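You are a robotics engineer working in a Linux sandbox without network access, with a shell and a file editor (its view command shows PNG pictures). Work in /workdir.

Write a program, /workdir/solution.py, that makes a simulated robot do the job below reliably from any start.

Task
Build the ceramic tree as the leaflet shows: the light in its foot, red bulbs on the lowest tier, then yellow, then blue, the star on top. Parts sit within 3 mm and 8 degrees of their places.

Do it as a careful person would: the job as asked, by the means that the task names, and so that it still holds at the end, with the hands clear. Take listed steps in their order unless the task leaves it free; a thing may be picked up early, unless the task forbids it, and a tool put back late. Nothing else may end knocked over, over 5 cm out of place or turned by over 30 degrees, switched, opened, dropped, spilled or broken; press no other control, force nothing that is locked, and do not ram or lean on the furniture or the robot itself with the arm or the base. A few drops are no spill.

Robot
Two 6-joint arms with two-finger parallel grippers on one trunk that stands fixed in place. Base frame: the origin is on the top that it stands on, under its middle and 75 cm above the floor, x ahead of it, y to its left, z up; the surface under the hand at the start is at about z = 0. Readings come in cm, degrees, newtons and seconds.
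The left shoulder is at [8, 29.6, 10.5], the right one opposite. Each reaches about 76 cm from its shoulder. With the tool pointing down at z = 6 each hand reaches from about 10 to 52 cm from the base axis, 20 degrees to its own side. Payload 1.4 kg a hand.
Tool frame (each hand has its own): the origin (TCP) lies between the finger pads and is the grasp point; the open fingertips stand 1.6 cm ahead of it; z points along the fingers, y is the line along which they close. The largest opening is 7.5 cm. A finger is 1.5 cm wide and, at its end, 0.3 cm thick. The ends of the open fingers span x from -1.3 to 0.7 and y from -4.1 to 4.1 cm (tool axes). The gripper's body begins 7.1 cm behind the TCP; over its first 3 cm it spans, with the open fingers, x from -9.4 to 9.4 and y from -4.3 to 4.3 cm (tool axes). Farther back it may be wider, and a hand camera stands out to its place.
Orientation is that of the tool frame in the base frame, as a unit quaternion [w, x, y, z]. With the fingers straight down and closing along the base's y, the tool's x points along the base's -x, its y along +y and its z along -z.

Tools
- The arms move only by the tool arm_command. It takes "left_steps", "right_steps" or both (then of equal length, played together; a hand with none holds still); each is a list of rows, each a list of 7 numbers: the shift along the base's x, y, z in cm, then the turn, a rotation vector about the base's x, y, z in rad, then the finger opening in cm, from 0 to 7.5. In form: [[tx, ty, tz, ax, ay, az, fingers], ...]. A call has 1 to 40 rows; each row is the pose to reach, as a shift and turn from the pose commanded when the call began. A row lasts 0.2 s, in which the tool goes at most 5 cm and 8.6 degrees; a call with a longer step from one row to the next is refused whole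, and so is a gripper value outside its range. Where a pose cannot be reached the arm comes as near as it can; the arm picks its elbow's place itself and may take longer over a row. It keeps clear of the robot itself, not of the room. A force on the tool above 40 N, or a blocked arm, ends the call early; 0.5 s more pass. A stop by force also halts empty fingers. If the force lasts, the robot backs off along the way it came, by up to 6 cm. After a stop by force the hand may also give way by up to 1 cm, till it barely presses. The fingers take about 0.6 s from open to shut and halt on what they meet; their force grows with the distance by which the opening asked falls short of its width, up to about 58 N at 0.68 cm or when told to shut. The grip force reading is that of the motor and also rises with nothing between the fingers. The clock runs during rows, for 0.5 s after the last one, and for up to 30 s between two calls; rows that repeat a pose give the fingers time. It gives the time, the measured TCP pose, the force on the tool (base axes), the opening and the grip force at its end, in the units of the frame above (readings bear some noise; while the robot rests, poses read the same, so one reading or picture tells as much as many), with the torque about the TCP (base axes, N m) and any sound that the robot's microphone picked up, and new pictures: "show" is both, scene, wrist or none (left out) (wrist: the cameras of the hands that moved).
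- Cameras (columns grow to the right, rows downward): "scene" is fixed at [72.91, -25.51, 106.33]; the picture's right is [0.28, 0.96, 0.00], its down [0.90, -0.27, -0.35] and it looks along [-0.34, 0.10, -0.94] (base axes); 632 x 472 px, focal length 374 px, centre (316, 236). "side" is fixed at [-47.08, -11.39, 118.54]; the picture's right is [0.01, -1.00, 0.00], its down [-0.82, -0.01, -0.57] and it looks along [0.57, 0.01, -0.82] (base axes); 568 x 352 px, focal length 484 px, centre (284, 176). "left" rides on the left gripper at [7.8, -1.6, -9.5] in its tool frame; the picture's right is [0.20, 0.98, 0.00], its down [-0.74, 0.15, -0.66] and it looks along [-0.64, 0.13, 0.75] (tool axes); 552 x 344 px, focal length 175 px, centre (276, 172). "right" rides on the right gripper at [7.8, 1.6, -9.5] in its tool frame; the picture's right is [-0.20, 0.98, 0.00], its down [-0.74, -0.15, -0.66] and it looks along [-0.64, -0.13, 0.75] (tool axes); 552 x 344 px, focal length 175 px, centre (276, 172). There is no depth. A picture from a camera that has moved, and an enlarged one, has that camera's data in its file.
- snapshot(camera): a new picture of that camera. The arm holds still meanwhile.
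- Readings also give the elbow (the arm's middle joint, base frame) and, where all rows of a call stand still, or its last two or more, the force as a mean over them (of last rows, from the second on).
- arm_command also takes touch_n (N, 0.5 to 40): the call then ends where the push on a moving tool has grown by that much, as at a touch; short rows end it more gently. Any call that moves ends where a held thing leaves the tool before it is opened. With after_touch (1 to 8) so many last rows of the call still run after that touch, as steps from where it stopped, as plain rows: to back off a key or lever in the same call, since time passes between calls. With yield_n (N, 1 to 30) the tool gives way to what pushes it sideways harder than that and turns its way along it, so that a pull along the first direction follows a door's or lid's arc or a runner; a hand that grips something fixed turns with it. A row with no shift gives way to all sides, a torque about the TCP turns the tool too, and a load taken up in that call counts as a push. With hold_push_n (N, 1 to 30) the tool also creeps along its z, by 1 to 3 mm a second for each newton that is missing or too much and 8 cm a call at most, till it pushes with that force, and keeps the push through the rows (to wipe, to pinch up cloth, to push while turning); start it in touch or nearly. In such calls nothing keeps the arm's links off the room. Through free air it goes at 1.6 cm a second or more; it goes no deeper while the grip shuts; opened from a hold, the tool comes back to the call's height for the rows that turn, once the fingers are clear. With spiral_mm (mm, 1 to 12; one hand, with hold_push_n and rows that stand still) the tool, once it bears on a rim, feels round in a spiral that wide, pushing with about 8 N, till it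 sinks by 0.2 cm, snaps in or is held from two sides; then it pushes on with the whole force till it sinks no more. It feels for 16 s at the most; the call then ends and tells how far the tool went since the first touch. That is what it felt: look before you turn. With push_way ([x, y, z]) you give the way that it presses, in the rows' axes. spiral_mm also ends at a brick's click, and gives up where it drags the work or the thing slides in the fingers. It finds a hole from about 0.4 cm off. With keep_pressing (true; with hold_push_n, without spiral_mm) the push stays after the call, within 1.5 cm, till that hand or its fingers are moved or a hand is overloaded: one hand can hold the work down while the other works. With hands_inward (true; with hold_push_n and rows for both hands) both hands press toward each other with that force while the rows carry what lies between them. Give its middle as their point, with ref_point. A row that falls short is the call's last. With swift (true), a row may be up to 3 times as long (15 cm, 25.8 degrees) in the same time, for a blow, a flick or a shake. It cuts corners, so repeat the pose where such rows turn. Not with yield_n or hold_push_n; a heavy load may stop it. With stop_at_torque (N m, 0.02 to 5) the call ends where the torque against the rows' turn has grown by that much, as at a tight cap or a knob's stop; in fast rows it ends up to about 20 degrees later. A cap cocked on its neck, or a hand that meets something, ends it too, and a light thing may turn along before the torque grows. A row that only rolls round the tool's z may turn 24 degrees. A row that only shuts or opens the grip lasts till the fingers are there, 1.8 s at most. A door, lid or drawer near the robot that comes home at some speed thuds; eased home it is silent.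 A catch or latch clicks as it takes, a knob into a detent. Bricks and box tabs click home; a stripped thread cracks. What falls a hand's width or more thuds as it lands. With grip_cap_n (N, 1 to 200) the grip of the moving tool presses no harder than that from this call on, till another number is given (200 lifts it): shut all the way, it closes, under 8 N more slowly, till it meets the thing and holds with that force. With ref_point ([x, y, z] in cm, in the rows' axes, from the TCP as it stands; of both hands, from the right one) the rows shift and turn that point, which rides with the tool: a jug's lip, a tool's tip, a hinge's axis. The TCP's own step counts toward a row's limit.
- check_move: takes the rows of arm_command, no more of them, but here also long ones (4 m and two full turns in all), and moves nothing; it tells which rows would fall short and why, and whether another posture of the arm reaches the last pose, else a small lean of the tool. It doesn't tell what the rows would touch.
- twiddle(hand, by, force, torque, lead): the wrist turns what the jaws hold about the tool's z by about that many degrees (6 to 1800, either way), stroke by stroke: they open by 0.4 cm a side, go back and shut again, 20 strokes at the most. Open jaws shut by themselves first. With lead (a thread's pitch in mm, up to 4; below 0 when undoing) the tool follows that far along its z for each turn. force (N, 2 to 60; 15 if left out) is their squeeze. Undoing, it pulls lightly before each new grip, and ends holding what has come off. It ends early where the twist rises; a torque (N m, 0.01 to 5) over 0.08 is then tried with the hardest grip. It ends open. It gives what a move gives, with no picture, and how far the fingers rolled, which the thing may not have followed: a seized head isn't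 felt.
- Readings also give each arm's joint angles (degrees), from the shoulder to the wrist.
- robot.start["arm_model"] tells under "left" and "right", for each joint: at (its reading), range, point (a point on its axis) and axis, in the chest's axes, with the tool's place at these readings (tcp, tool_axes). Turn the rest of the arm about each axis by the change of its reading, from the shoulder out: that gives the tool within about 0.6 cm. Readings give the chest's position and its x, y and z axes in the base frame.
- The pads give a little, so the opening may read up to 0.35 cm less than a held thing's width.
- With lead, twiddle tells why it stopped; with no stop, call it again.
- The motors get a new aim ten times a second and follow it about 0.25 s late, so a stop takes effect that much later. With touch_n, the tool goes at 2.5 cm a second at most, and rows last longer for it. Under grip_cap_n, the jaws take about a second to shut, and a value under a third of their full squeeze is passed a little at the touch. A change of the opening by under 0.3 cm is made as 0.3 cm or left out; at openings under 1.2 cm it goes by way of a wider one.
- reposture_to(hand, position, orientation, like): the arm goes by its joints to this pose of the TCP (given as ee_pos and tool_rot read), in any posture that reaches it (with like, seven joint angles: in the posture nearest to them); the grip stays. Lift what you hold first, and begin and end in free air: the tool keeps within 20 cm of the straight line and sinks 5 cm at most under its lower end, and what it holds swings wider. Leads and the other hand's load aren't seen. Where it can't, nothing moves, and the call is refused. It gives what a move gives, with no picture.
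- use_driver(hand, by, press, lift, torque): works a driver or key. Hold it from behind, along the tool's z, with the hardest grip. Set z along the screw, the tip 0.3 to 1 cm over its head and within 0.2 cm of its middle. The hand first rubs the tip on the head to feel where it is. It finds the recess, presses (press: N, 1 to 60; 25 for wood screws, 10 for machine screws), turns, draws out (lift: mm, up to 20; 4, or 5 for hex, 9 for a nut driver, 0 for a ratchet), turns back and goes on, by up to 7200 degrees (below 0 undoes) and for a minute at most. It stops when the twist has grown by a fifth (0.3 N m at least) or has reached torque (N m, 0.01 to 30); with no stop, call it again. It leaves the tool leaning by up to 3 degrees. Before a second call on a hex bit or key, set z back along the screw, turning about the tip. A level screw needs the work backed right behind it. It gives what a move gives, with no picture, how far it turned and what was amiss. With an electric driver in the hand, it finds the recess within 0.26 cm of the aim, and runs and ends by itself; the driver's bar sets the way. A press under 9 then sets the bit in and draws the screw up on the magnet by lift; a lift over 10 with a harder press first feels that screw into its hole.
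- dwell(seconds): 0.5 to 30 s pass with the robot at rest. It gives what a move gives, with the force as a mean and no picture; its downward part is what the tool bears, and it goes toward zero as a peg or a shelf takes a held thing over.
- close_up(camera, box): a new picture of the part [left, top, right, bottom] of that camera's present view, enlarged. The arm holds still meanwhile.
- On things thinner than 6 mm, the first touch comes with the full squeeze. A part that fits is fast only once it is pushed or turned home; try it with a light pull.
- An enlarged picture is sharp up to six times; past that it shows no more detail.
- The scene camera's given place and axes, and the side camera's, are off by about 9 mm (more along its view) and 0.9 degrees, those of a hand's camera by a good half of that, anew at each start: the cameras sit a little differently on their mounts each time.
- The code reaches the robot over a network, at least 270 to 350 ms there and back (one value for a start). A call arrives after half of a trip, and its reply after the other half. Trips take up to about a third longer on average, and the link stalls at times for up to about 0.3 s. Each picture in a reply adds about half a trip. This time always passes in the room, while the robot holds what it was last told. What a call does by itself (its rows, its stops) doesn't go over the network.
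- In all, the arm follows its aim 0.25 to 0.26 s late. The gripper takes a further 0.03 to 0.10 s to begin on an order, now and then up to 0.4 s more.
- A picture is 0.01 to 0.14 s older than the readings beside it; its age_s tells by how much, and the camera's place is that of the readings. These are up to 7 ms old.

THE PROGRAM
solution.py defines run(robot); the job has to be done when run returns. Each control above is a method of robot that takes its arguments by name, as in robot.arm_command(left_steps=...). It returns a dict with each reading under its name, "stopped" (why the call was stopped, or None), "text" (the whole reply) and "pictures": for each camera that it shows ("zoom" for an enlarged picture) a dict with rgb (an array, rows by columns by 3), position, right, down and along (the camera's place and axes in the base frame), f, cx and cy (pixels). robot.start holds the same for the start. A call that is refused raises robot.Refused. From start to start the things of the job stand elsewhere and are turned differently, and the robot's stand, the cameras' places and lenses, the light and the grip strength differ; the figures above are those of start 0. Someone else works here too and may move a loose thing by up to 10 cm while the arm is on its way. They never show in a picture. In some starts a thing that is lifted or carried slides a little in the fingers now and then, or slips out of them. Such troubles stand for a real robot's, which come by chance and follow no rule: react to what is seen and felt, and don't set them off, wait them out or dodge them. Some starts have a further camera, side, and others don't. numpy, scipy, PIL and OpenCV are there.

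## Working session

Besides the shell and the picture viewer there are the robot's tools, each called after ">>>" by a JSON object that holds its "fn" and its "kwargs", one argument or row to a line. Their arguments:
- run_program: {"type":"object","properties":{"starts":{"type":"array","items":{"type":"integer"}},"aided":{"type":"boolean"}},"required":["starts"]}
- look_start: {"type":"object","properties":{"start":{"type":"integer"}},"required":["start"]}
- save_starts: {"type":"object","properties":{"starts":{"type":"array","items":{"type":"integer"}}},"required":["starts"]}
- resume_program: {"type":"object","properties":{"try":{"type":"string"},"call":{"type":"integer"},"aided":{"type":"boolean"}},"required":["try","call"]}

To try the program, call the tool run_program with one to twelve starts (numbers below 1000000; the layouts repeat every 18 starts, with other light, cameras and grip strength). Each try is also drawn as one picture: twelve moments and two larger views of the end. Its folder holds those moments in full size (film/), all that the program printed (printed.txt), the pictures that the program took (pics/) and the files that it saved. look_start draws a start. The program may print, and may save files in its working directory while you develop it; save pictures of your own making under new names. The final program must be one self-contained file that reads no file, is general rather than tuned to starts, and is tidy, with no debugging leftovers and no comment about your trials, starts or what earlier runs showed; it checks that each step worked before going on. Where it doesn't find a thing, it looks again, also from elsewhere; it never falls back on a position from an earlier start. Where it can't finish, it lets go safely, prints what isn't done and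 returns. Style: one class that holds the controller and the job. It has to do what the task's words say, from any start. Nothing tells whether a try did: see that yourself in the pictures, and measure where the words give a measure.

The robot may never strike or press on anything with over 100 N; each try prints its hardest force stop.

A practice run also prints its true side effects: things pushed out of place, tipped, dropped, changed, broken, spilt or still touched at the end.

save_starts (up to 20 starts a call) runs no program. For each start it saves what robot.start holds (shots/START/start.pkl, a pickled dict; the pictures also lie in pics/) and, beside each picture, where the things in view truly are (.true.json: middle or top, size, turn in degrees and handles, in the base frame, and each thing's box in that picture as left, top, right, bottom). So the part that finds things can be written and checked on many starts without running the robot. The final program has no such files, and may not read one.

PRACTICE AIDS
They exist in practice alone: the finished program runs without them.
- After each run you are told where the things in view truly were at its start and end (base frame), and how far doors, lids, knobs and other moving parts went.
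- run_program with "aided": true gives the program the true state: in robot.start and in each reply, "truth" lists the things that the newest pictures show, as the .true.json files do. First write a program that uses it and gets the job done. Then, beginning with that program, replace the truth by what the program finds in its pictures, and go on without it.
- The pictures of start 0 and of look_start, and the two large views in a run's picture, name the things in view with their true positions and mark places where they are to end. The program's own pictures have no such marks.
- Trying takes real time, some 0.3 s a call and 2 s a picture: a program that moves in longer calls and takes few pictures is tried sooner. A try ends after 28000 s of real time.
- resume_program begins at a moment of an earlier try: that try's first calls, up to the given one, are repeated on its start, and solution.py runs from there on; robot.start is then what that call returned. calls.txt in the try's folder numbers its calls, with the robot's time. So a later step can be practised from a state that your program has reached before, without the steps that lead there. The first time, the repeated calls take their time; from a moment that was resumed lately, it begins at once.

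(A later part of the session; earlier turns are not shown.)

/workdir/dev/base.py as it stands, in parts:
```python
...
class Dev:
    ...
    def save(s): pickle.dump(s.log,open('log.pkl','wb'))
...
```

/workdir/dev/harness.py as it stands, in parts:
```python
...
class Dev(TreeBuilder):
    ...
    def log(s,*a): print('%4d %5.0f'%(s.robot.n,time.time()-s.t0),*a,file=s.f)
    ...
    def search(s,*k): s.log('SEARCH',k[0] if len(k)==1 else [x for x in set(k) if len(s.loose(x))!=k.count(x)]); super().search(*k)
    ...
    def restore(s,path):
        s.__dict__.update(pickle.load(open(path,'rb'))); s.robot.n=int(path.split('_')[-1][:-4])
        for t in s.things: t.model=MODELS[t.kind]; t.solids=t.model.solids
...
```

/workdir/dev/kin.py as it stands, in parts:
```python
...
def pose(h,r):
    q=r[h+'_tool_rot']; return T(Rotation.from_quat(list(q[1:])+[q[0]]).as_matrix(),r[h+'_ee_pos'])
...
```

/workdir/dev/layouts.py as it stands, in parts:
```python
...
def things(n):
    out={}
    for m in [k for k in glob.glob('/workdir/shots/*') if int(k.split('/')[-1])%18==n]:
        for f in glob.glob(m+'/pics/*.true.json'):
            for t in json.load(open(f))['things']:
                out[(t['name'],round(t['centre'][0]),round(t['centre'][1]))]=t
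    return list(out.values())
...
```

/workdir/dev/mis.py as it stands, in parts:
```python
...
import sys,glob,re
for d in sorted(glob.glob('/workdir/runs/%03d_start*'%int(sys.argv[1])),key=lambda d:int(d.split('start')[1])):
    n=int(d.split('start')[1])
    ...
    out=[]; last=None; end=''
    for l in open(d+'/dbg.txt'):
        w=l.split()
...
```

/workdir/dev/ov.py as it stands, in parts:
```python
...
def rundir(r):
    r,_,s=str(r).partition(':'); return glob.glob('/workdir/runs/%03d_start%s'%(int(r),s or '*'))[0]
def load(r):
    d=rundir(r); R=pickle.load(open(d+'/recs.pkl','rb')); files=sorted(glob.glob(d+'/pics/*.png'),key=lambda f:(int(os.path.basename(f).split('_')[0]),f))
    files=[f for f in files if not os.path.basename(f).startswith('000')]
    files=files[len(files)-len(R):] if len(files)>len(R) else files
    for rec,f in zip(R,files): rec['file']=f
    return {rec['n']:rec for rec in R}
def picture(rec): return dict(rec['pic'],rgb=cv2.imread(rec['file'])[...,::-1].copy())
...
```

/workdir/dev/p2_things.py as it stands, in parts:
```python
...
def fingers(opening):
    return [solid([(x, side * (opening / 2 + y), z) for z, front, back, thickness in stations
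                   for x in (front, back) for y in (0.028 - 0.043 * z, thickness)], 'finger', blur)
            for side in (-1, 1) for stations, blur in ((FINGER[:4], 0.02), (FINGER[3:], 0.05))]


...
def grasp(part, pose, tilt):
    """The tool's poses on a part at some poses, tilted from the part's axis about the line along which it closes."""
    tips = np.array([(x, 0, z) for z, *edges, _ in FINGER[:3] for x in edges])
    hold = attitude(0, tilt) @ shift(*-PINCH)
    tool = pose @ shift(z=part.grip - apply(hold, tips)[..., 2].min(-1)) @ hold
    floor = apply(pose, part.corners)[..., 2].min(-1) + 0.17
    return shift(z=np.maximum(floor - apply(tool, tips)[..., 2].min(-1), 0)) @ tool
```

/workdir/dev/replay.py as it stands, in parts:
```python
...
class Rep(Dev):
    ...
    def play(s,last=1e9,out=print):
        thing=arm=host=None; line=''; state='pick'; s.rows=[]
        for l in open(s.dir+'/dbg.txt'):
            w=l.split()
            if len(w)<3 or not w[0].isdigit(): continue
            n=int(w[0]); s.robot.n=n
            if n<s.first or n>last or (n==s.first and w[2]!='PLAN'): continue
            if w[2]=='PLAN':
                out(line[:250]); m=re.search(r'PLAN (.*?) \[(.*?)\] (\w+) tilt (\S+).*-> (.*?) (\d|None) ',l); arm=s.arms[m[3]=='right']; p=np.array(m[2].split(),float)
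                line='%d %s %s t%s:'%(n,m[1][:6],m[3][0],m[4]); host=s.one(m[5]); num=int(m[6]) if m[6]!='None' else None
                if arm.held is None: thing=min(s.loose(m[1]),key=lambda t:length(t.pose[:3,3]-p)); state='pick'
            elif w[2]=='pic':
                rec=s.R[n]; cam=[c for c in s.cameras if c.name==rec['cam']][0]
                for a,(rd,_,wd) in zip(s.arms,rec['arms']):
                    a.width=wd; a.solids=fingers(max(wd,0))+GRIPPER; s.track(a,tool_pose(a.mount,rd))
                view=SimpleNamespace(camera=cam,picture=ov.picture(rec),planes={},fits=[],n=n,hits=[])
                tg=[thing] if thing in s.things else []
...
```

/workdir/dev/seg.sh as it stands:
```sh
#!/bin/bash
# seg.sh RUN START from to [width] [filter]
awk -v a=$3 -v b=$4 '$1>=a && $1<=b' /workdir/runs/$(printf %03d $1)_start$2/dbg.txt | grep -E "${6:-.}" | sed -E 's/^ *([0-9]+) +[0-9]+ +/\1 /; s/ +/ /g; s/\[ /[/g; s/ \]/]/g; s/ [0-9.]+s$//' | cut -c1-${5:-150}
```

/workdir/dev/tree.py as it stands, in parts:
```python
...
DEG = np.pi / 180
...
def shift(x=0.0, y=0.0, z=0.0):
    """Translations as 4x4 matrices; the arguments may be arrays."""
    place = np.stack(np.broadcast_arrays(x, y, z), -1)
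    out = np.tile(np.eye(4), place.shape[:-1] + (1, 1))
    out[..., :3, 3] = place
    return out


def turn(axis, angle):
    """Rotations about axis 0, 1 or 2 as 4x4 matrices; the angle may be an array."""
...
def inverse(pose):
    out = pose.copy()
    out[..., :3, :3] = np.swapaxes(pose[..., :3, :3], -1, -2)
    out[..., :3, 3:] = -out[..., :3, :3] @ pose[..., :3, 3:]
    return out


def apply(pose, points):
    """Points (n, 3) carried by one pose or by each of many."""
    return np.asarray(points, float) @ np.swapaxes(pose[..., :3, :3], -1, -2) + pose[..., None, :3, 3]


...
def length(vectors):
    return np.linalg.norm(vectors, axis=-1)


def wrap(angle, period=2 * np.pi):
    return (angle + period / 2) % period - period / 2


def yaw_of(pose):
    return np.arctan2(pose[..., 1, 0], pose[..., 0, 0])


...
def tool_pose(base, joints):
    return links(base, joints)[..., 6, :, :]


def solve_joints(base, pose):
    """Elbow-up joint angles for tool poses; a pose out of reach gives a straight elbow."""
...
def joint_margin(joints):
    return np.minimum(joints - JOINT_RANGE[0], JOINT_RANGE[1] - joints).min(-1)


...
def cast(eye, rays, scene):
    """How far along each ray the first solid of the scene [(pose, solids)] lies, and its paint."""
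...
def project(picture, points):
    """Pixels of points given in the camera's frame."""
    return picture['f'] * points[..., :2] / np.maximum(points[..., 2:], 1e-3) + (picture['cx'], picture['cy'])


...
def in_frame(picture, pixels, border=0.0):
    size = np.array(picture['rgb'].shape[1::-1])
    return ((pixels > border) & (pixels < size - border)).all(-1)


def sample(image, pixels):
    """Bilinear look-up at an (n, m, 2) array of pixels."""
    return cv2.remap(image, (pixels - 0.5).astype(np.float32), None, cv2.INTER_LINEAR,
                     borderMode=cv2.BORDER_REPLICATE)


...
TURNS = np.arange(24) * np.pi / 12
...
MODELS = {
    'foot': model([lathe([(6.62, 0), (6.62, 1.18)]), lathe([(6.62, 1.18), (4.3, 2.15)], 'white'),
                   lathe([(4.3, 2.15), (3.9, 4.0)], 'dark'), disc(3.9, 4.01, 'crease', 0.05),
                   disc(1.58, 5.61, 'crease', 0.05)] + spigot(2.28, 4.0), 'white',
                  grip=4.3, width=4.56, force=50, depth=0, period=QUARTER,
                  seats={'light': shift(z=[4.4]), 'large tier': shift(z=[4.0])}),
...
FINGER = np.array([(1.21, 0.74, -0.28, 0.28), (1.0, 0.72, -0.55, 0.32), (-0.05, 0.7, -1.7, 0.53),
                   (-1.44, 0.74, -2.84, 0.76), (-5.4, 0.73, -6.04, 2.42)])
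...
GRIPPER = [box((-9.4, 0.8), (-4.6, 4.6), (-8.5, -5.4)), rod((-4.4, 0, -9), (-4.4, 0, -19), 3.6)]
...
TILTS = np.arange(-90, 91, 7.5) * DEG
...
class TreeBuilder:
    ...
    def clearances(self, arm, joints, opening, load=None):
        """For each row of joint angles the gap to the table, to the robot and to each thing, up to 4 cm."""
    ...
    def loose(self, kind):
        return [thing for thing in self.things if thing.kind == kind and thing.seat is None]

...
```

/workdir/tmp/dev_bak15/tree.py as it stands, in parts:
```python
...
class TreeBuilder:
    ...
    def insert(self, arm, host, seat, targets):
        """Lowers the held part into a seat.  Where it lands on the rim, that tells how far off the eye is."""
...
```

View /workdir/tmp/m.png

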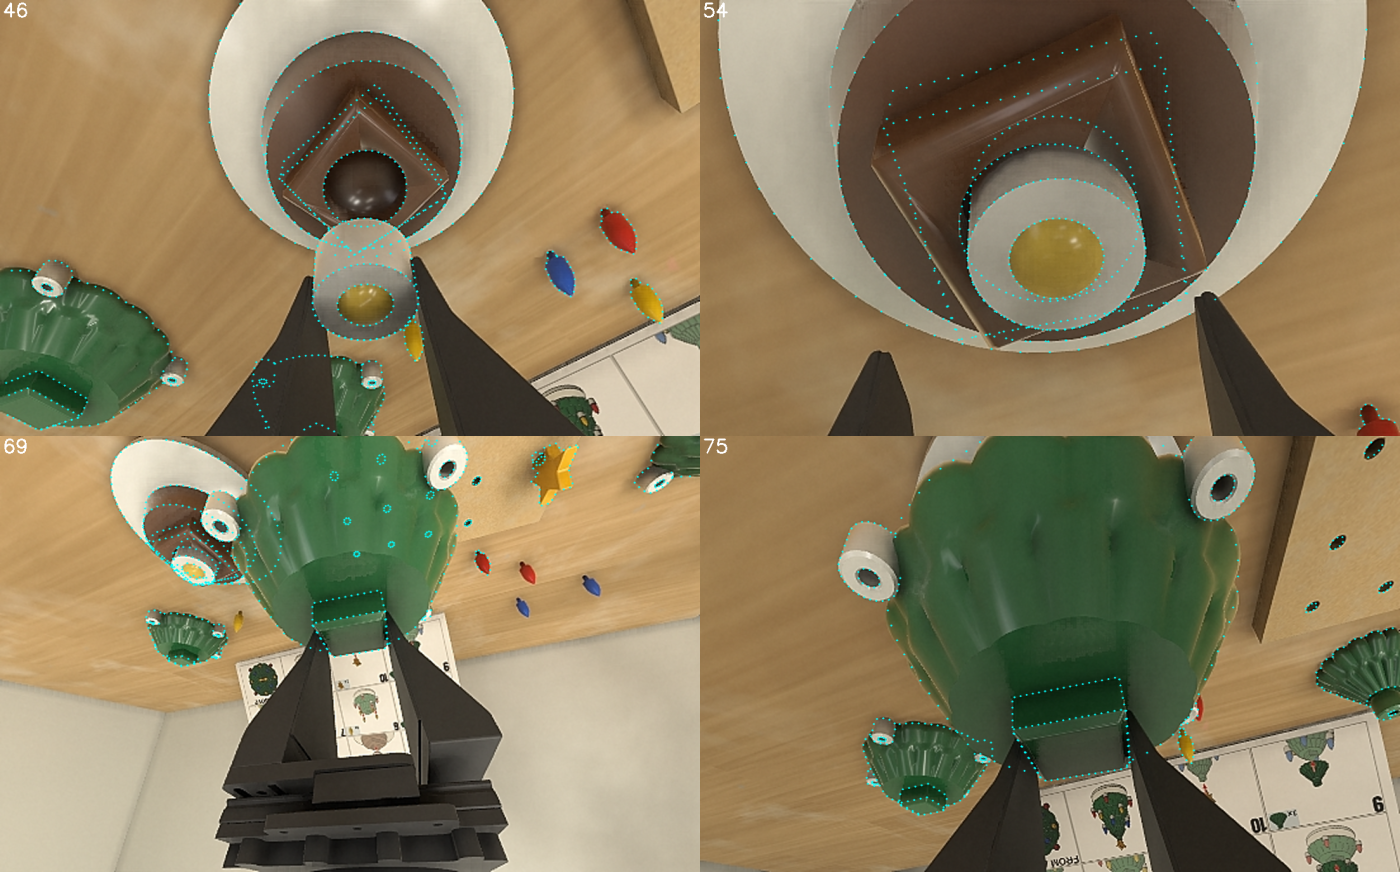

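```bash
cd /workdir; export OMP_NUM_THREADS=1; cat dev/ov.py | head -30; cat > dev/fyaw.py <<'E'
import sys; sys.path[:0]=['/workdir/dev','/workdir']
from harness import *
import ov,layouts
def radon(pic,pose,scene,r0=1.75,r1=3.3,z=5.4,px=0.05):
    g=np.arange(-r1,r1+1e-6,px); X,Y=np.meshgrid(g,g); P=apply(pose,np.c_[X.ravel(),Y.ravel(),np.full(X.size,z)])
    pix=project(pic,P); scale=pic['f']/pose[2,3]
    im=cv2.GaussianBlur(np.log(pic['rgb'].astype(np.float32).sum(2)+30),(0,0),max(.6,scale*px*.7))
    patch=sample(im,pix.reshape(*X.shape,2))
    ok=(in_frame(pic,pix,3)&(cast(np.zeros(3),P,scene)[0]>length(P))).reshape(X.shape)&(np.hypot(X,Y)>r0)&(np.hypot(X,Y)<r1)
    ok=cv2.erode(np.uint8(ok),np.ones((5,5)))>0
    gy,gx=np.gradient(patch); m=np.hypot(gx,gy)+0.03; gx,gy,x,y=(gx/m)[ok],(gy/m)[ok],X[ok],Y[ok]
    sc=[]
    for a in np.arange(180)*DEG:
        c,s=np.cos(a),np.sin(a); R=np.bincount(((x*c+y*s+r1)/px).astype(int),gx*c+gy*s,200)
        sc.append((R**2).sum())
    sc=np.reshape(sc,(2,90)).sum(0); return sc
for n in map(int,sys.argv[2:]):
    R=ov.load('%s:%d'%(sys.argv[1],n)); true=[t for t in layouts.things(n%18) if 'foot' in t['name']][0]; ty=[v for k,v in true.items() if 'turn' in k][0]
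    out=''; k0=0
    for k in sorted(R):
        rec=R[k]; f=[f for f in rec['fits'] if f[0]=='foot' and f[3]]
        if not f or k0>=9: continue
        pic=ov.picture(rec); pose=f[0][2]; scale=pic['f']/length(pose[:3,3])
        if scale<11: continue
        back=inverse(rec['eye']); scene=[(back@p,MODELS[kd].solids) for kd,p in rec['state'] if kd not in('foot','leaflet')]
        scene+=[(back@tool_pose(np.array([6,30*sd,0.])+e[12:],rd+e[:6]+e[6:12]),fingers(max(w,0))+GRIPPER) for sd,(rd,e,w) in zip((1,-1),rec['arms'])]
        sc=radon(pic,pose,scene); y=yaw_of(rec['eye']@pose)/DEG; k0+=1
        out+=' %d%s%.0f:%.0f/%.0f(%.1f)'%(k,rec['cam'][:2],scale,wrap(y-ty,90),wrap(y+sc.argmax()-ty,90),sc.max()/np.median(sc))
    print(n,out,flush=True)
E
python3 dev/fyaw.py 18 18 21 22 27 29 19 25 26 28 30 31 32
```

```text
"""overlay: ov.py run cols width n..."""
import sys; sys.path.insert(0,'/workdir/dev'); sys.path.insert(0,'/workdir')
from tree import *
import pickle,glob,json,os
from mont import mont
def rundir(r):
    r,_,s=str(r).partition(':'); return glob.glob('/workdir/runs/%03d_start%s'%(int(r),s or '*'))[0]
def load(r):
    d=rundir(r); R=pickle.load(open(d+'/recs.pkl','rb')); files=sorted(glob.glob(d+'/pics/*.png'),key=lambda f:(int(os.path.basename(f).split('_')[0]),f))
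    files=[f for f in files if not os.path.basename(f).startswith('000')]
    files=files[len(files)-len(R):] if len(files)>len(R) else files
    for rec,f in zip(R,files): rec['file']=f
    return {rec['n']:rec for rec in R}
def picture(rec): return dict(rec['pic'],rgb=cv2.imread(rec['file'])[...,::-1].copy())
def draw(rec,S=2,plain=False):
    p=picture(rec); im=cv2.resize(p['rgb'][...,::-1],None,fx=S,fy=S,interpolation=cv2.INTER_CUBIC)
    for kind,slot,pose,ok,share,*_ in ([] if plain else rec['fits']):
        solids=MODELS[kind].solids if kind!='hand' else fingers(rec['arms'][rec['cam']=='right'][2])+GRIPPER
        for u in outline(p,pose,solids,[]).pixels: cv2.circle(im,tuple(int(v) for v in (u*S-.5)*16),16,(255,255,0) if ok else (255,0,255),-1,cv2.LINE_AA,4)
    cv2.putText(im,str(rec['n']),(4,26),0,1,(255,255,255),2); return im
if __name__=='__main__':
    R=load(sys.argv[1]); mont([draw(R[abs(int(n))],plain=int(n)<0) for n in sys.argv[4:]],'/workdir/tmp/m.png',int(sys.argv[2]),int(sys.argv[3]))Traceback (most recent call last):
  File "/workdir/dev/fyaw.py", line 18, in <module>
    R=ov.load('%s:%d'%(sys.argv[1],n)); true=[t for t in layouts.things(n%18) if 'foot' in t['name']][0]; ty=[v for k,v in true.items() if 'turn' in k][0]
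                                                                                                             ~~~~~~~~~~~~~~~~~~~~~~~~~~~~~~~~~~~~~~~~~~^^^
IndexError: list index out of range
```

```bash
cd /workdir; export OMP_NUM_THREADS=1; python3 -c "
import sys; sys.path.insert(0,'dev'); import layouts
print(layouts.things(0)[0])"; sed -i "s/ty=\[v for k,v in true.items() if 'turn' in k\]\[0\]/ty=[v for k,v in true.items() if 'yaw' in k or 'deg' in k][0]/" dev/fyaw.py; python3 dev/fyaw.py 18 18 21 22 27 29 19 25 26 28 30 31 32
```

```text
{'name': 'tree foot', 'centre': [38.5, -22.3, 2.8], 'size': [13.2, 13.2, 5.6], 'yaw': -45.0, 'tilt': 0, 'foot_top_z': [0.0, 5.6], 'box': [0, 133, 5, 154]}
18  52ri15:20/1(5.8) 54ri30:20/1(5.2) 56ri29:19/0(5.1) 60ri33:19/0(5.0) 81ri15:19/19(nan) 83ri15:19/19(nan) 87ri15:19/19(nan) 91ri15:19/19(nan) 95ri15:19/19(nan)
21  44ri23:-38/-38(nan) 46ri15:-12/1(11.3) 48ri27:-12/1(6.9) 50ri28:-12/1(6.8) 54ri33:-12/1(5.2) 174ri13:-12/-12(nan) 176ri13:-12/-12(nan) 178ri13:-12/-12(nan) 182ri13:-12/-12(nan)
22  94ri15:40/-1(4.9) 96ri28:-15/-0(4.2) 98ri29:-15/0(4.1) 102ri33:-15/-1(4.2) 123ri13:-15/-15(nan) 147ri14:-15/-15(nan) 184ri14:-15/-15(nan) 186ri13:-15/-15(nan) 449sc13:-15/-1(4.6)
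27  44ri15:-44/1(6.7) 46ri28:-19/1(5.4) 48ri29:-20/0(6.3) 52ri28:-20/0(6.1) 54ri29:-20/0(6.2) 58ri29:-20/0(6.2) 60ri29:-20/0(5.9) 64ri29:-20/0(6.0) 68ri29:-20/0(6.1)
29  52ri16:34/0(6.5) 54ri29:34/0(5.0) 56ri30:34/0(5.0) 60ri33:34/0(4.7) 92ri15:34/34(nan) 94ri15:34/34(nan) 96ri15:34/34(nan) 100ri15:34/34(nan) 104ri16:34/34(nan)
19  45ri16:-1/0(6.8) 47ri29:-1/-1(7.8) 51ri31:-1/-1(6.3) 68ri15:-1/-1(nan) 70ri15:-1/-1(nan) 74ri13:-1/-1(nan) 168ri13:-1/-1(nan) 170ri23:-1/-1(nan) 172ri23:-1/-1(nan)
25  46ri15:-41/0(5.4) 48ri30:-0/2(4.8) 50ri29:-0/-0(4.8) 52ri30:-0/-0(4.8) 56ri33:-0/-0(4.7) 77ri14:-0/-0(nan) 94ri23:-0/-0(nan) 96ri12:-0/-0(nan) 98ri22:-0/-0(nan)
26  108ri15:-0/-0(9.0) 110ri30:-0/-0(5.6) 112ri28:-0/-0(5.7) 114ri28:-0/-0(5.6) 118ri33:-0/-0(5.6) 164ri12:-0/-0(nan) 193ri12:-0/-0(nan) 195ri22:-0/-0(nan) 197ri23:-0/-0(nan)
28  53le15:-23/1(5.9) 55le29:1/1(4.2) 57le29:1/1(5.1) 59le28:1/1(4.8) 63le33:1/1(5.1) 81ri14:1/1(nan) 83ri14:1/1(nan) 85ri14:1/1(nan) 89ri13:1/1(nan)
30  75ri15:0/0(4.9) 77ri32:0/0(4.4) 79ri30:0/0(4.6) 83ri30:0/0(4.5) 85ri30:0/0(4.6) 89ri30:0/0(4.4) 91ri29:0/0(4.6) 93ri32:0/0(4.4) 95ri31:0/0(4.4)
31  66ri15:-2/-1(4.6) 68ri27:-1/-1(5.6) 70ri28:-1/-1(5.7) 74ri33:-1/-1(3.9) 100le29:-1/-1(nan) 105le27:-1/-1(nan) 107le12:-1/-1(nan) 109le21:-1/-1(nan) 111le22:-1/-1(nan)
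32  43ri25:24/24(nan) 45ri15:24/1(8.4) 47ri27:0/0(6.5) 51ri32:0/0(6.8) 104ri11:-0/-0(nan) 106ri20:0/0(nan) 108ri20:0/0(nan) 112ri28:0/0(nan) 188ri19:-0/-0(nan)/workdir/dev/fyaw.py:28: RuntimeWarning: invalid value encountered in scalar divide
  out+=' %d%s%.0f:%.0f/%.0f(%.1f)'%(k,rec['cam'][:2],scale,wrap(y-ty,90),wrap(y+sc.argmax()-ty,90),sc.max()/np.median(sc))
```

```bash
cd /workdir; bash dev/seg.sh 18 26 255 313 135 "PLAN|REL|grip|slide|MISHAP"; echo; bash dev/seg.sh 18 32 342 355 150 | head -20
```

```text
264 REL aligned [-0.09 0. 2.19] tilt [0.19 -0.06] yaw -0.0 sd [0.04 0.03 0.04] host [37.54 -32.82 3.97] ht 0.3
265 slide [0. 0. -2.39] miss [0.19 0.08 0.24] F [0. 0. 3.] w 2.76
265 REL down [0.14 0.06 0.04] tilt [-0.36 -0.13] yaw -0.2 sd [0.08 0.08 0.11] host [37.54 -32.82 3.97] ht 0.3
267 slide [0. 0. 3.3] miss [0.18 0.02 0.1] F [0. -0. -1.] w 4.36
268 REL released [0.08 0.02 -0.01] tilt [-0.17 -0.08] yaw -0.3 sd [0.09 0.06 0.1] host [37.54 -32.82 3.97] ht 0.3
268 PLAN yellow bulb [50.8 -22.3 -0.] right tilt 22 cost 3.7 -> medium tier 2 [32.6 -29.8 9.]
271 slide [0.04 0.31 -3.91] miss [0.04 0.04 -0.12] F [1. -1. 0.] w 2.96
273 slide [-0.04 -0.06 -2.4] miss [-0.01 0.07 0.07] F [-0. -0. 0.] w 2.96
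275 grip -> 1.09 18.1
276 slide [-0. -0. 6.] miss [-0.04 0.02 -0.57] F [-2. 0. -1.] w 1.09
283 REL aligned [-0.05 -0.03 1.48] tilt [0.09 -0.32] yaw -0.2 sd [0.07 0.03 0.06] host [37.59 -32.78 8.36] ht 0.1
284 slide [-0. 0. -1.68] miss [0.08 0.05 0.62] F [-0. -1. 4.] w 1.09
284 REL down [0.06 0.01 0.42] tilt [-0.62 -0.21] yaw -0.2 sd [0.1 0.05 0.09] host [37.59 -32.78 8.36] ht 0.1
285 slide [0. 0. 1.2] miss [0.1 -0.03 -0.01] F [-0. 0. -1.] w 1.09
289 REL aligned [0.19 -0.04 1.45] tilt [0.19 -0.1] yaw 0.1 sd [0.07 0.03 0.06] host [37.59 -32.78 8.36] ht 0.1
290 slide [-0. 0. -1.65] miss [-0.08 -0.06 0.62] F [-0. -0. 6.] w 1.09
290 REL down [0.12 -0.1 0.42] tilt [-0.23 -0.07] yaw 0.1 sd [0.1 0.04 0.09] host [37.59 -32.78 8.36] ht 0.1
291 slide [0. 0. 1.2] miss [0.01 -0. -0.15] F [-1. 1. 1.] w 1.09
295 REL aligned [0.1 -0.2 1.55] tilt [0.12 -0.01] yaw -0.1 sd [0.08 0.02 0.06] host [37.59 -32.79 8.36] ht 0.1
296 slide [0. 0. -1.75] miss [-0.05 0.06 0.62] F [-0. -1. 5.] w 1.09
296 REL down [0.06 -0.14 0.43] tilt [-0.27 0.01] yaw -0.1 sd [0.1 0.05 0.09] host [37.59 -32.79 8.36] ht 0.1
297 slide [0. 0. 1.2] miss [0.18 0.02 0.22] F [-1. 0. -1.] w 1.09
303 REL aligned [0.25 -0.08 1.5] tilt [-0.09 -0.02] yaw 0.1 sd [0.07 0.02 0.06] host [37.59 -32.79 8.36] ht 0.0
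304 slide [0. -0. -1.7] miss [-0.05 0.04 1.22] F [-1. -0. 10.] w 1.09
304 REL down [0.26 -0.04 1.03] tilt [-1.48 0.11] yaw 0.2 sd [0.1 0.04 0.09] host [37.59 -32.79 8.36] ht 0.0
305 slide [-0. 0. 1.2] miss [-0.09 -0.01 -0.17] F [0. 0. -1.] w 1.09
309 REL aligned [-0.04 -0.11 1.5] tilt [0.31 0.11] yaw -0.3 sd [0.07 0.02 0.06] host [37.59 -32.8 8.36] ht 0.0
310 slide [-0. 0. -1.7] miss [0.05 0.07 0.62] F [0. 1. 6.] w 1.09
310 REL down [0.04 -0.04 0.42] tilt [-0.3 0.14] yaw -0.1 sd [0.1 0.05 0.09] host [37.59 -32.8 8.36] ht 0.0
311 slide [0. 0. 1.2] miss [-0.02 -0.01 -0.14] F [0. 0. -1.] w 1.09
311 MISHAP advance RuntimeError the yellow bulb does not go into its place
312 slide [-0. 0. 4.] miss [-0.06 -0.03 0.19] F [-2. 0. -1.] w 1.09
312 PLAN yellow bulb [32.6 -29.9 14.7] right tilt 22 cost 2.1 -> medium tier 2 [32.6 -29.8 9.]

342 release -> 1.76 [0.2 -0.11 0.01]
343 slide [0. 0. 4.38] miss [0.08 -0.01 -0.3] F [-0. 0. -1.] w 1.76
344 pic right f573 blue:1.00/0 medium:0.72/0 small:0.86/2 blue:1.00/2 blue:1.00/3 blue:1.00/0 yellow:1.00/1
344 REL released [0.03 0.02 0.02] tilt [-0.54 0.01] yaw 0.0 sd [0.1 0.03 0.1] host [36.29 -25.26 12.36] ht 0.2
344 PLAN blue bulb [46. -29.1 -0.] right tilt -30 cost 9.9 -> small tier 0 [36.3 -20.8 13.]
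346 route right [46.1 -29.7 8.6] [-16. 39. 71. 79. -29. 71.] miss [0.09 -0. 0.15]
347 pic right f174 large:0.74/1 foot:0.83/0 medium:0.78/1 small:0.73/1 yellow:1.00/0 red:1.00/0 red:1.00/0 blue:1.00/1 blue:1.00/1 yellow:1.00/0 board
348 pic right f699 blue:1.00/2 large:1.00/0 foot:0.91/0 red:1.00/1
349 slide [-0.18 -0.06 -3.16] miss [-0.12 0.07 -0.07] F [0. -1. 1.] w 2.77
350 pic right f699 blue:1.00/1 large:0.93/1 foot:0.91/0 red:0.94/1
351 slide [0.04 -0.06 -2.75] miss [-0.05 0.01 -0.01] F [-0. -0. 1.] w 2.77
352 pic right f699 blue:0.80/1 foot:1.00/0
353 grip -> 1.08 23.5
354 slide [-0. -0. 6.] miss [-0.01 -0.06 -0.34] F [-1. -1. -2.] w 1.08
355 pic right f699 blue:0.92/0 large:1.00/0 foot:0.91/0 red:1.00/0
355 MISHAP advance RuntimeError the blue bulb cannot be put down as it is held
355 PLAN blue bulb [45.9 -29.2 5.6] right tilt -30 cost 7.2 -> small tier 0 [36.3 -20.8 13.1]
355 MISHAP advance RuntimeError the blue bulb cannot be put down as it is held
355 PLAN blue bulb [45.9 -29.2 5.6] right tilt -30 cost 17.1 -> board None [33.1 -12. 0.7]
355 MISHAP advance RuntimeError the blue bulb cannot be put down as it is held
```

```bash
cd /workdir; export OMP_NUM_THREADS=1; python3 dev/ov.py 18:26 3 480 274 283 309 >/dev/null; cp tmp/m.png tmp/m1.png;  python3 dev/ov.py 18:32 3 480 350 352 355 >/dev/null; cat > dev/stack.py <<'E'
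import sys
from PIL import Image
ims=[Image.open('/workdir/tmp/%s.png'%n) for n in sys.argv[1:]]; c=Image.new('RGB',(max(i.width for i in ims),sum(i.height for i in ims))); y=0
for i in ims: c.paste(i,(0,y)); y+=i.height
c.save('/workdir/tmp/m.png')
E
python3 dev/stack.py m1 m; bash dev/seg.sh 18 30 455 504 135 "PLAN|REL d|grip|MISHAP"; bash dev/seg.sh 18 31 167 216 135 "PLAN|REL|grip|MISHAP"
```

```text
455 PLAN blue bulb [24. 20.7 0.] right tilt 38 cost 5.5 -> small tier 3 [39.5 -6.1 13.1]
462 grip -> 1.06 26.8
471 REL down [0.22 0.04 0.83] tilt [0.25 1.17] yaw -0.3 sd [0.1 0.08 0.1] host [36.73 -2.58 12.37] ht 0.3
477 REL down [0.03 0.23 0.34] tilt [0.21 0.05] yaw 0.0 sd [0.1 0.07 0.09] host [36.73 -2.58 12.37] ht 0.3
485 REL down [0.24 0.22 0.85] tilt [-0.53 1.16] yaw -0.3 sd [0.1 0.07 0.1] host [36.73 -2.58 12.38] ht 0.3
493 REL down [0.27 0.06 0.88] tilt [0.03 1.14] yaw 0.0 sd [0.1 0.07 0.1] host [36.73 -2.58 12.37] ht 0.3
501 REL down [0.06 -0.11 0.92] tilt [-0.39 1.26] yaw 0.2 sd [0.1 0.08 0.1] host [36.74 -2.58 12.37] ht 0.3
502 MISHAP advance RuntimeError the blue bulb does not go into its place
503 PLAN blue bulb [39.5 -6.3 19.5] right tilt 38 cost 3.2 -> small tier 3 [39.5 -6.1 13.]
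167 REL released [0.02 -0.03 0.04] tilt [-0.55 -0.42] yaw -0.0 sd [0.1 0.04 0.13] host [31.49 -2.82 4.01] ht 0.4
167 PLAN red bulb [11.6 20.5 0.] left tilt -7 cost 16.3 -> board None [32.9 11.5 0.7]
175 grip -> 1.08 24.3
185 REL aligned [0.03 0.03 1.46] tilt [-0.26 0.02] yaw 0.2 sd [0.06 0.04 0.09] host [32.92 23.5 -0.01] ht 0.1
186 REL down [0.04 -0. 0.47] tilt [0.3 0.37] yaw 0.2 sd [0.08 0.08 0.11] host [32.92 23.5 -0.01] ht 0.1
195 REL aligned [0.1 0.15 1.42] tilt [-0.13 -0.04] yaw -0.1 sd [0.05 0.04 0.09] host [32.92 23.5 -0.01] ht 0.1
196 REL down [0.05 0.08 0.54] tilt [0.62 0.19] yaw 0.1 sd [0.07 0.08 0.11] host [32.92 23.5 -0.01] ht 0.1
203 REL aligned [0.12 0.2 1.49] tilt [-0.12 -0.18] yaw -0.0 sd [0.06 0.04 0.1] host [32.91 23.51 -0.02] ht 0.1
204 REL down [0. 0.07 1.12] tilt [0.69 0.32] yaw -0.0 sd [0.07 0.07 0.1] host [32.91 23.51 -0.02] ht 0.1
207 REL aligned [0.02 0.03 1.64] tilt [-0.58 0.34] yaw 0.1 sd [0.07 0.05 0.11] host [32.91 23.51 -0.02] ht 0.1
208 REL down [0.02 -0.05 0.53] tilt [-0.32 0.5] yaw 0.1 sd [0.08 0.09 0.12] host [32.91 23.51 -0.02] ht 0.1
213 REL aligned [-0.09 0.14 1.41] tilt [-0.33 -0.22] yaw -0.1 sd [0.06 0.05 0.11] host [32.91 23.51 -0.02] ht 0.1
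214 REL down [-0.03 0.02 0.59] tilt [-0.03 0.12] yaw -0.1 sd [0.07 0.08 0.12] host [32.91 23.51 -0.02] ht 0.1
215 MISHAP advance RuntimeError the red bulb does not go into its place
216 PLAN red bulb [32.8 11.6 6.1] left tilt -7 cost 13.9 -> board None [32.9 18.9 0.6]
216 MISHAP advance RuntimeError the red bulb cannot be put down as it is held
216 PLAN red bulb [32.8 11.6 6.1] left tilt -7 cost 13.9 -> board None [32.9 18.9 0.6]
216 MISHAP advance RuntimeError the red bulb cannot be put down as it is held
216 PLAN red bulb [32.8 11.6 6.1] left tilt -7 cost 13.9 -> board None [32.9 18.9 0.6]
216 MISHAP advance RuntimeError the red bulb cannot be put down as it is held
216 PLAN red bulb [32.8 11.6 6.1] left tilt -7 cost 13.9 -> board None [32.9 18.9 0.6]
216 MISHAP advance RuntimeError the red bulb cannot be put down as it is held
216 PLAN red bulb [32.8 11.6 6.1] left tilt -7 cost 13.9 -> board None [32.9 18.9 0.6]
216 MISHAP advance RuntimeError the red bulb cannot be put down as it is held
216 PLAN red bulb [32.8 11.6 6.1] left tilt -7 cost 13.9 -> board None [32.9 18.9 0.6]
216 MISHAP advance RuntimeError the red bulb cannot be put down as it is held
216 PLAN red bulb [32.8 11.6 6.1] left tilt -7 cost 13.9 -> board None [32.9 18.9 0.6]
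216 MISHAP advance RuntimeError the red bulb cannot be put down as it is held
216 PLAN red bulb [32.8 11.6 6.1] left tilt -7 cost 13.9 -> board None [32.9 18.9 0.6]
216 MISHAP advance RuntimeError the red bulb cannot be put down as it is held
216 PLAN red bulb [32.8 11.6 6.1] left tilt -7 cost 13.9 -> board None [32.9 18.9 0.6]
216 MISHAP advance RuntimeError the red bulb cannot be put down as it is held
216 PLAN red bulb [32.8 11.6 6.1] left tilt -7 cost 13.9 -> board None [32.9 18.9 0.6]
216 MISHAP advance RuntimeError the red bulb cannot be put down as it is held
216 PLAN red bulb [32.8 11.6 6.1] left tilt -7 cost 13.9 -> board None [32.9 18.9 0.6]
216 MISHAP advance RuntimeError the red bulb cannot be put down as it is held
216 PLAN red bulb [32.8 11.6 6.1] left tilt -7 cost 13.9 -> board None [32.9 18.9 0.6]
216 MISHAP advance RuntimeError the red bulb cannot be put down as it is held
216 PLAN red bulb [32.8 11.6 6.1] left tilt -7 cost 13.9 -> board None [32.9 18.9 0.6]
216 MISHAP advance RuntimeError the red bulb cannot be put down as it is held
216 PLAN red bulb [32.8 11.6 6.1] left tilt -7 cost 13.4 -> board None [36.6 15.2 0.6]
216 MISHAP set_aside RuntimeError the red bulb cannot be put down as it is held
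```

View /workdir/tmp/m.png

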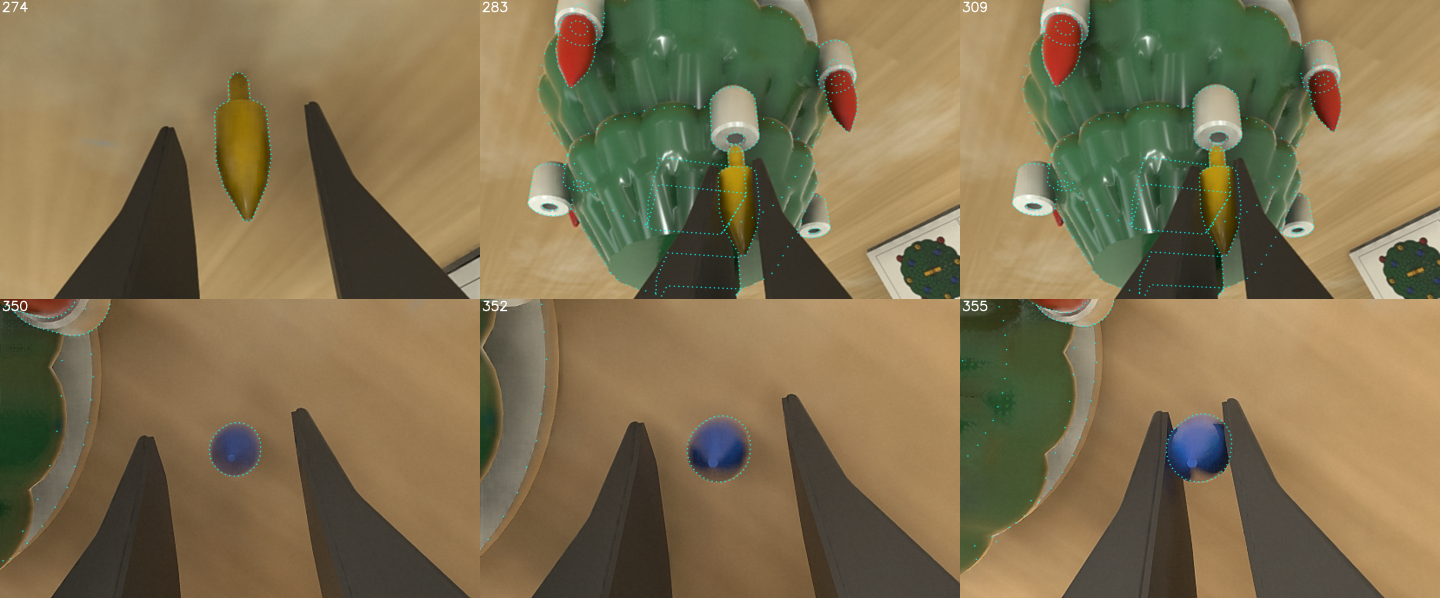

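```bash
cd /workdir; export OMP_NUM_THREADS=1; cat > dev/tips.py <<'E'
"""tips.py RUN [starts]: fingertip height on each part at the grip and before each descent, against the height at which it stopped"""
import sys; sys.path[:0]=['/workdir/dev','/workdir']
from harness import *
import ov,re,glob
tips=np.array([(x,0,z) for z,*e,_ in FINGER[:3] for x in e])
for d in sorted(glob.glob('/workdir/runs/%03d_start*'%int(sys.argv[1]))):
    n=int(d.split('start')[1])
    if sys.argv[2:] and str(n) not in sys.argv[2:]: continue
    R={r['n']:r for r in pickle.load(open(d+'/recs.pkl','rb'))}; out=''; kind=''
    def height(k):
        rec=R[k]; f=[f for f in rec['fits'] if f[0]==kind and f[3]]; rd,e,w=rec['arms'][arm]
        T=tool_pose(np.array([6,30-60*arm,0.])+e[12:],rd+e[:6]+e[6:12]); P=min((p for kd,p in rec['state'] if kd==kind),key=lambda p:length(p[:3,3]-T[:3,3]))
        return apply(inverse(P)@T,tips)[:,2].min()-MODELS[kind].grip
    for l in open(d+'/dbg.txt'):
        w=l.split()
        if len(w)<3 or not w[0].isdigit(): continue
        k=int(w[0])
        if w[2]=='PLAN': m=re.search(r'PLAN (.*?) \[(.*?)\] (\w+) tilt (\S+)',l); kind=m[1]; arm=int(m[3]=='right'); first=True
        if 'bulb' not in kind: continue
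        if w[2]=='grip': out+=' | %s%s %.2f'%('LR'[arm],m[4],height(k-1))
        if w[2]=='REL' and w[3]=='aligned' and first: out+=' %.2f'%height(k); first=False
        if w[2]=='REL' and w[3]=='down': out+=' D%s'%re.search(r'\[(.*?)\]',l)[1].split()[2]
    if out: print(n,out.replace('0.','.')[:420])
E
python3 dev/tips.py 18
```

```text
19  | R7 .09 -.05 D.08 | R7 -.06 -.20 D.24 | R7 .06 -.32 D.5 D.1 | R15 -.07 -.20 D.15 | R7 .05 -.22 D.26 | R15 -.14 -.08 D.16 | R22 .18 .15 D-.06 | R0 .15 -.23 D.71 D.25
25  | R7 .07 -.14 D-.02 | R22 .03 -.28 D.21 | R15 .10 .09 D-.04 | R22 -.01 -.19 D.04 | R22 -.04 -.13 D.05 | R22 -.04 -.21 D.17 | R30 -.04 -.20 D.14
26  | R22 .25 -.34 D.25 | R15 .15 -.01 D-.02 | R7 -.00 -.40 D.22 | R0 .08 -.24 D.23 | R22 .07 -.40 D.42 D.42 D.43 D1.03 D.42 -.41 D.43 D.45 D1.01 D.43 D1.07
28  | L15 -.15 -.32 D.23 | L22 -.17 -.30 D.37 D1.09 D1.06 D1.05 D.2 | L15 -.11
30  | L15 -.08 -.28 D.19 | R15 .08 -.14 D.1 | L22 .16 -.30 D.12 | R30 .04 .08 D-.17 | L22 -.08 -.24 D.23 | R22 .05 -.20 D.13 | L22 .01 -.19 D.18 | R45 .11 .07 D-.12 | L22 -.08 -.09 D.13 | R22 -.16 -.33 D.32 D1.03 D.3 | R38 .01 -.48 D.83 D.34 D.85 D.88 D.92 -.47 D.94 D.37 D.91 D.4 D.94
31  | L15 .05 -.09 D.05 | L22 -.04 -.05 D.1 | L22 .01 -.03 D.69 D.74 D.01 | L-7 -.09 -.23 D.47 D.54 D1.12 D.53 D.59
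32  | R15 -.17 -.48 D.31 | R7 -.03 -.37 D.16 | R7 .12 -.07 D.06 | R0 .06 -.10 D.14 | R15 -.03 -.33 D.24 | R15 -.13 -.20 D.22 | R15 .02 -.22 D.22 | R45 -.00 -.35 D.19 | R22 .20 .07 D.01 | R22 .02 -.17 D.19 | R38 .18 .13 D.04 | R-30 .00
```

```bash
cd /workdir; grep -E "PLAN yellow|MISHAP" runs/015_start7/dbg.txt | cut -c1-150 | awk '{k=$3$4$5$6; if(k!=p) print; p=k}' | head -20; bash dev/seg.sh 18 19 296 317 170 "PLAN|route|TEXT|MISHAP|grip|slide"; bash dev/seg.sh 18 19 140 157 120 "PLAN|alight|TEXT|MISHAP|grip|slide|route"; bash dev/seg.sh 18 28 160 173 150 "PLAN|route|TEXT|MISHAP|grip|slide" | head -12; bash dev/seg.sh 18 22 214 222 250 "PLAN|route|TEXT|MISHAP|grip|slide"
```

```text
 219   442 PLAN yellow bulb [39.1  4.   0. ] right tilt 22 cost 3.5 -> medium tier 2 [ 37.4 -22.5   9.2] 0.4s
 239   489 PLAN yellow bulb [ 33.1 -36.3  -0. ] right tilt 22 cost 3.8 -> medium tier 0 [ 46.1 -15.    9.2] 0.2s
 268   547 PLAN yellow bulb [35.6 -3.1 -0. ] right tilt 22 cost 4.1 -> medium tier 1 [ 38.  -14.5   9.2] 0.1s
 293   597 PLAN yellow bulb [ 15.9 -29.5  -0. ] right tilt -30 cost 6.4 -> medium tier 3 [ 45.6 -23.1   9.2] 0.1s
 332   681 MISHAP the right arm was stopped: stopped in row 9 (right hand): the held thing left the tool; the commanded pose is now the measured one
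 430   918 MISHAP no small tier is to be seen
297 slide [0. 0. 4.38] miss [-0.17 0.1 0.03] F [-2. -0. -1.] w 1.78
298 PLAN small tier [16.9 -22.5 0.] right tilt -52 cost 10.4 -> medium tier 0 [27.7 -29.8 12.4]
300 route right [16.3 -22. 11.] [92. 4. 132. 88. 31. -29.] miss [-0.15 0. -0.2]
302 TEXT right hand out of reach, approached as far as the arm can: row 5 (row 5: the arm would meet the robot's body; short by 0.9 cm and 0.0 degrees)
302 MISHAP advance RuntimeError the right arm falls short
303 slide [0. 0. 3.67] miss [0.02 0.14 -0.1] F [0. 0. -1.] w 3.68
303 PLAN small tier [16.9 -22.5 0.] left tilt 38 cost 15.7 -> table None [28. 12. 0.]
305 route right [25.9 -46.7 40.4] [-39. -25. 75. 65. 2. 0.] miss [-0. 0.11 0.05]
306 route left [17.1 -22.2 10.6] [-71. 58. 25. 78. 33. 59.] miss [-0.04 0.02 0.24]
308 slide [0.24 0.03 -2.5] miss [0.23 0.04 -0.82] F [1. -3. 1.] w 3.7
310 slide [-0.11 -0. 0.9] miss [0.06 -0.08 0.05] F [2. -4. 1.] w 3.7
312 slide [-0.06 0.05 -2.44] miss [-0. 0.08 -0.03] F [2. -3. 1.] w 3.7
314 grip -> 2.06 36.8
315 slide [0. -0. 5.5] miss [0.03 0.2 0.3] F [-1. 2. -1.] w 2.06
316 MISHAP advance RuntimeError the left arm has no free route
317 slide [0. -0. -0.] miss [0.01 0.01 -0.04] F [1. 0. -1.] w 2.06
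317 PLAN small tier [16.9 -22.3 5.8] left tilt 38 cost 10.6 -> table None [28. 12. 0.]
317 MISHAP advance RuntimeError the left arm has no free route
141 slide [0.01 -0.13 0.99] miss [0.09 0.1 -0.04] F [-0. 2. -0.] w 2.79
143 slide [-0.13 -0.09 -2.5] miss [0.05 -0.16 0.15] F [-0. 2. 1.] w 2.79
145 slide [-0.06 0.17 0.02] miss [-0.05 0.26 0.25] F [0. -2. -1.] w 2.79
147 slide [0.01 -0.27 -0.27] miss [0.05 -0.17 0.07] F [0. 2. 0.] w 2.79
149 slide [-0.09 0.16 -0.02] miss [0.05 0.31 0.26] F [-1. -2. 0.] w 2.79
151 slide [-0.06 -0.33 -0.25] miss [-0.08 -0.32 -0.06] F [0. -1. 0.] w 2.79
153 slide [0.05 0.3 0.05] miss [-0.01 0.4 0.25] F [0. 1. -0.] w 2.79
155 slide [-0.03 -0.35 -0.22] miss [-0.13 -0.46 -0.33] F [-0. 1. -0.] w 2.79
156 MISHAP advance RuntimeError the right arm does not come to its aim
157 slide [0. 0. 4.] miss [0.01 0.1 -0.52] F [0. 0. 0.] w 2.79
157 PLAN red bulb [7.6 14.5 0.] right tilt 15 cost 7.4 -> large tier 2 [20.5 -29.4 4.7]
161 slide [0. 0. -1.9] miss [0.01 -0.02 0.4] F [-1. -2. 4.] w 1.08
163 slide [0. 0. 4.38] miss [0.01 -0.22 0.26] F [-0. 3. -2.] w 1.78
164 PLAN red bulb [45.2 16.5 -0.] left tilt 15 cost 4.0 -> large tier 1 [8.3 -7.4 4.8]
165 route left [45.1 16.6 8.1] [-20. 27. 81. 57. -2. -4.] miss [-0.02 0.08 -0.57]
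167 slide [-0.09 -0.07 -3.24] miss [-0.07 -0.1 0.19] F [1. 1. 2.] w 2.77
169 slide [-0.05 0.16 -3.02] miss [-0.05 0.02 -0.13] F [-2. 1. -0.] w 2.77
171 grip -> 1.09 23.9
172 slide [0. -0. 6.] miss [-0.11 0.03 -0.68] F [0. 0. -1.] w 1.09
173 MISHAP advance RuntimeError the left arm has no free route
173 PLAN red bulb [45.1 16.6 5.4] left tilt 15 cost 2.5 -> large tier 1 [8.3 -7.4 4.8]
173 MISHAP advance RuntimeError the left arm has no free route
173 PLAN red bulb [45.1 16.6 5.4] left tilt 15 cost 13.1 -> board None [37.4 8.3 0.7]
214 slide [0.11 -0.2 0.07] miss [0.17 0.09 0.62] F [-1. 1. -0.] w 5.17
216 slide [-0.2 -0.1 -0.66] miss [-0.17 0.08 -0.12] F [-2. 0. 2.] w 5.17
218 grip -> 3.57 38.9
219 slide [0. -0. 6.] miss [-0.42 0.15 -1.07] F [-4. 2. -4.] w 3.57
221 TEXT stopped in row 5 (right hand): the held thing left the tool; the commanded pose is now the measured one
221 MISHAP advance RuntimeError the right arm was stopped: stopped in row 5 (right hand): the held thing left the tool; the commanded pose is now the measured one
```

```bash
cd /workdir; export OMP_NUM_THREADS=1; cat > dev/ck.py <<'E'
import sys; sys.path[:0]=['/workdir/dev','/workdir']
from harness import *
import ov,glob
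def ck(run,n=None):
    d=ov.rundir(run); cks=sorted(int(f.split('_')[-1][:-4]) for f in glob.glob(d+'/ck_*.pkl')); n=max(c for c in cks if n is None or c<=n)
    D=Dev.__new__(Dev); D.f=open(os.devnull,'w'); D.t0=time.time(); D.recs=[]; D.robot=SimpleNamespace(n=n,Refused=Exception); D.restore(d+'/ck_%d.pkl'%n); os.chdir('/workdir/tmp'); return D
def names(D,arm): return ['table','own0','own1']+[t.kind for t in D.things if t is not arm.held]+['keepout','plinth','o0','o1','o2','o3','ohand']
E
python3 - <<'E'
import sys; sys.path.insert(0,'/workdir/dev')
from ck import *
D=ck('18:25'); t=D.loose('yellow bulb')[0]; print(t.pose[:3,3]); part=t.model
for arm in D.arms:
    poses=grasp(part,t.pose@turn(2,TURNS),TILTS[:,None]); J=solve_joints(arm.base,poses); J2=solve_joints(arm.base,shift(z=4)@poses)
    ok=(joint_margin(J-arm.errors[:6])>1.5*DEG)&(joint_margin(J2-arm.errors[:6])>1.5*DEG)
    if not ok.any(): print('none'); continue
    g=D.clearances(arm,J[ok],2.8); idx=np.argwhere(ok); N=names(D,arm)
    for k in np.argsort(-g.min(0))[:7]: print(arm.name,TILTS[idx[k,0]]/DEG,idx[k,1]*15,(J[ok][k]/DEG).round(),[(N[i],g[i,k].round(1)) for i in np.argsort(g[:,k])[:2]])
E
grep -h -B1 "out of reach" runs/01[5-8]*/dbg.txt | grep -v "^--" | cut -c12-200 | awk '!s[substr($0,1,50)]++' | head -20; cat runs/016_start11/printed.txt | head -30 | cut -c1-150
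```

```text
[ 15.49 -29.55  -0.  ]
left 52.5 225 [-72.  63.  39.  47.  45.  50.] [('plinth', np.float64(-1.4)), ('table', np.float64(0.1))]
left 59.99999999999999 225 [-70.  58.  54.  32.  52.  47.] [('table', np.float64(-1.6)), ('plinth', np.float64(-1.3))]
left 59.99999999999999 240 [-72.  48.  75.   7.  40.  29.] [('plinth', np.float64(-1.6)), ('table', np.float64(-1.6))]
left 52.5 240 [-74.  51.  64.  23.  35.  33.] [('plinth', np.float64(-1.9)), ('table', np.float64(0.1))]
left 59.99999999999999 255 [-75.  43.  86.  -6.  26.  16.] [('plinth', np.float64(-2.2)), ('table', np.float64(-1.6))]
left 45.0 240 [-75.  57.  50.  38.  30.  35.] [('plinth', np.float64(-2.7)), ('o0', np.float64(0.0))]
left 52.5 255 [-76.  46.  76.  10.  23.  19.] [('plinth', np.float64(-2.9)), ('table', np.float64(0.1))]
right -37.5 300 [-35.  10. 137.  67. -15.  20.] [('own0', np.float64(-0.0)), ('yellow bulb', np.float64(0.8))]
right -29.999999999999996 300 [-33.   2. 140.  65. -13.  24.] [('own0', np.float64(-0.1)), ('yellow bulb', np.float64(0.8))]
right -37.5 330 [-17.  15. 131.  70.  -8.  10.] [('own0', np.float64(-0.2)), ('own1', np.float64(0.8))]
right -45.0 300 [-37.  18. 135.  70. -16.  17.] [('table', np.float64(-0.3)), ('own0', np.float64(0.0))]
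right -45.0 330 [-18.  23. 128.  74.  -9.   9.] [('table', np.float64(-0.3)), ('own0', np.float64(0.3))]
right -45.0 345 [ -8.  24. 126.  75.  -5.   5.] [('table', np.float64(-0.3)), ('own1', np.float64(0.5))]
right -45.0 315 [-27.  21. 131.  72. -13.  13.] [('own0', np.float64(-0.3)), ('table', np.float64(-0.3))]
  pic right f174 small:0.97/3 board:0.83/0 !large:0.58/1 foot:0.97/2 !medium:0.53/0 star:0.91/0 blue:0.85/0 red:1.00/0 !yellow:0.60/0 blue:0.69/0 0.4s
   TEXT right hand out of reach, approached as far as the arm can: row 5 (row 5: the arm would meet the robot's body; short by 1.3 cm and 0.0 degrees)
  pic right f420 small:0.93/3 star:0.92/0 0.1s
  pic right f414 small:0.95/4 star:0.88/0 0.1s
  pic right f417 small:0.97/1 star:0.92/0 0.2s
  pic right f419 small:0.96/0 star:0.92/0 0.1s
  pic right f414 small:0.94/0 star:0.92/0 0.1s
  pic right f414 small:0.95/0 star:0.92/0 0.1s
  route left [31.5 34.6 40.2] [ 10. -25.  77.  64.  -1.  -0.] miss [ 0.18  0.18 -0.46]
  pic right f174 blue:1.00/3 board:0.90/2 !large:0.61/0 foot:1.00/1 !small:0.60/0 tip:0.62/0 star:0.82/0 0.2s
  pic right f174 blue:1.00/0 board:0.96/1 large:0.64/0 foot:1.00/0 small:0.67/0 !tip:0.60/0 star:0.92/0 0.2s
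  pic right f174 blue:1.00/0 board:0.93/1 large:0.63/0 foot:0.94/0 !small:0.60/0 !tip:0.53/0 star:0.92/0 0.2s
  pic right f699 blue:0.99/1 0.0s
  pic right f699 blue:1.00/1 0.0s
  pic right f699 blue:1.00/0 0.0s
  pic right f174 small:0.86/9 large:0.80/0 foot:0.86/1 medium:0.74/2 tip:0.93/3 star:1.00/0 yellow:1.00/1 yellow:1.00/0 red:1.00/0 yellow:1.00/0 blue:0.82/0 board:1.00/5 0.2s
```

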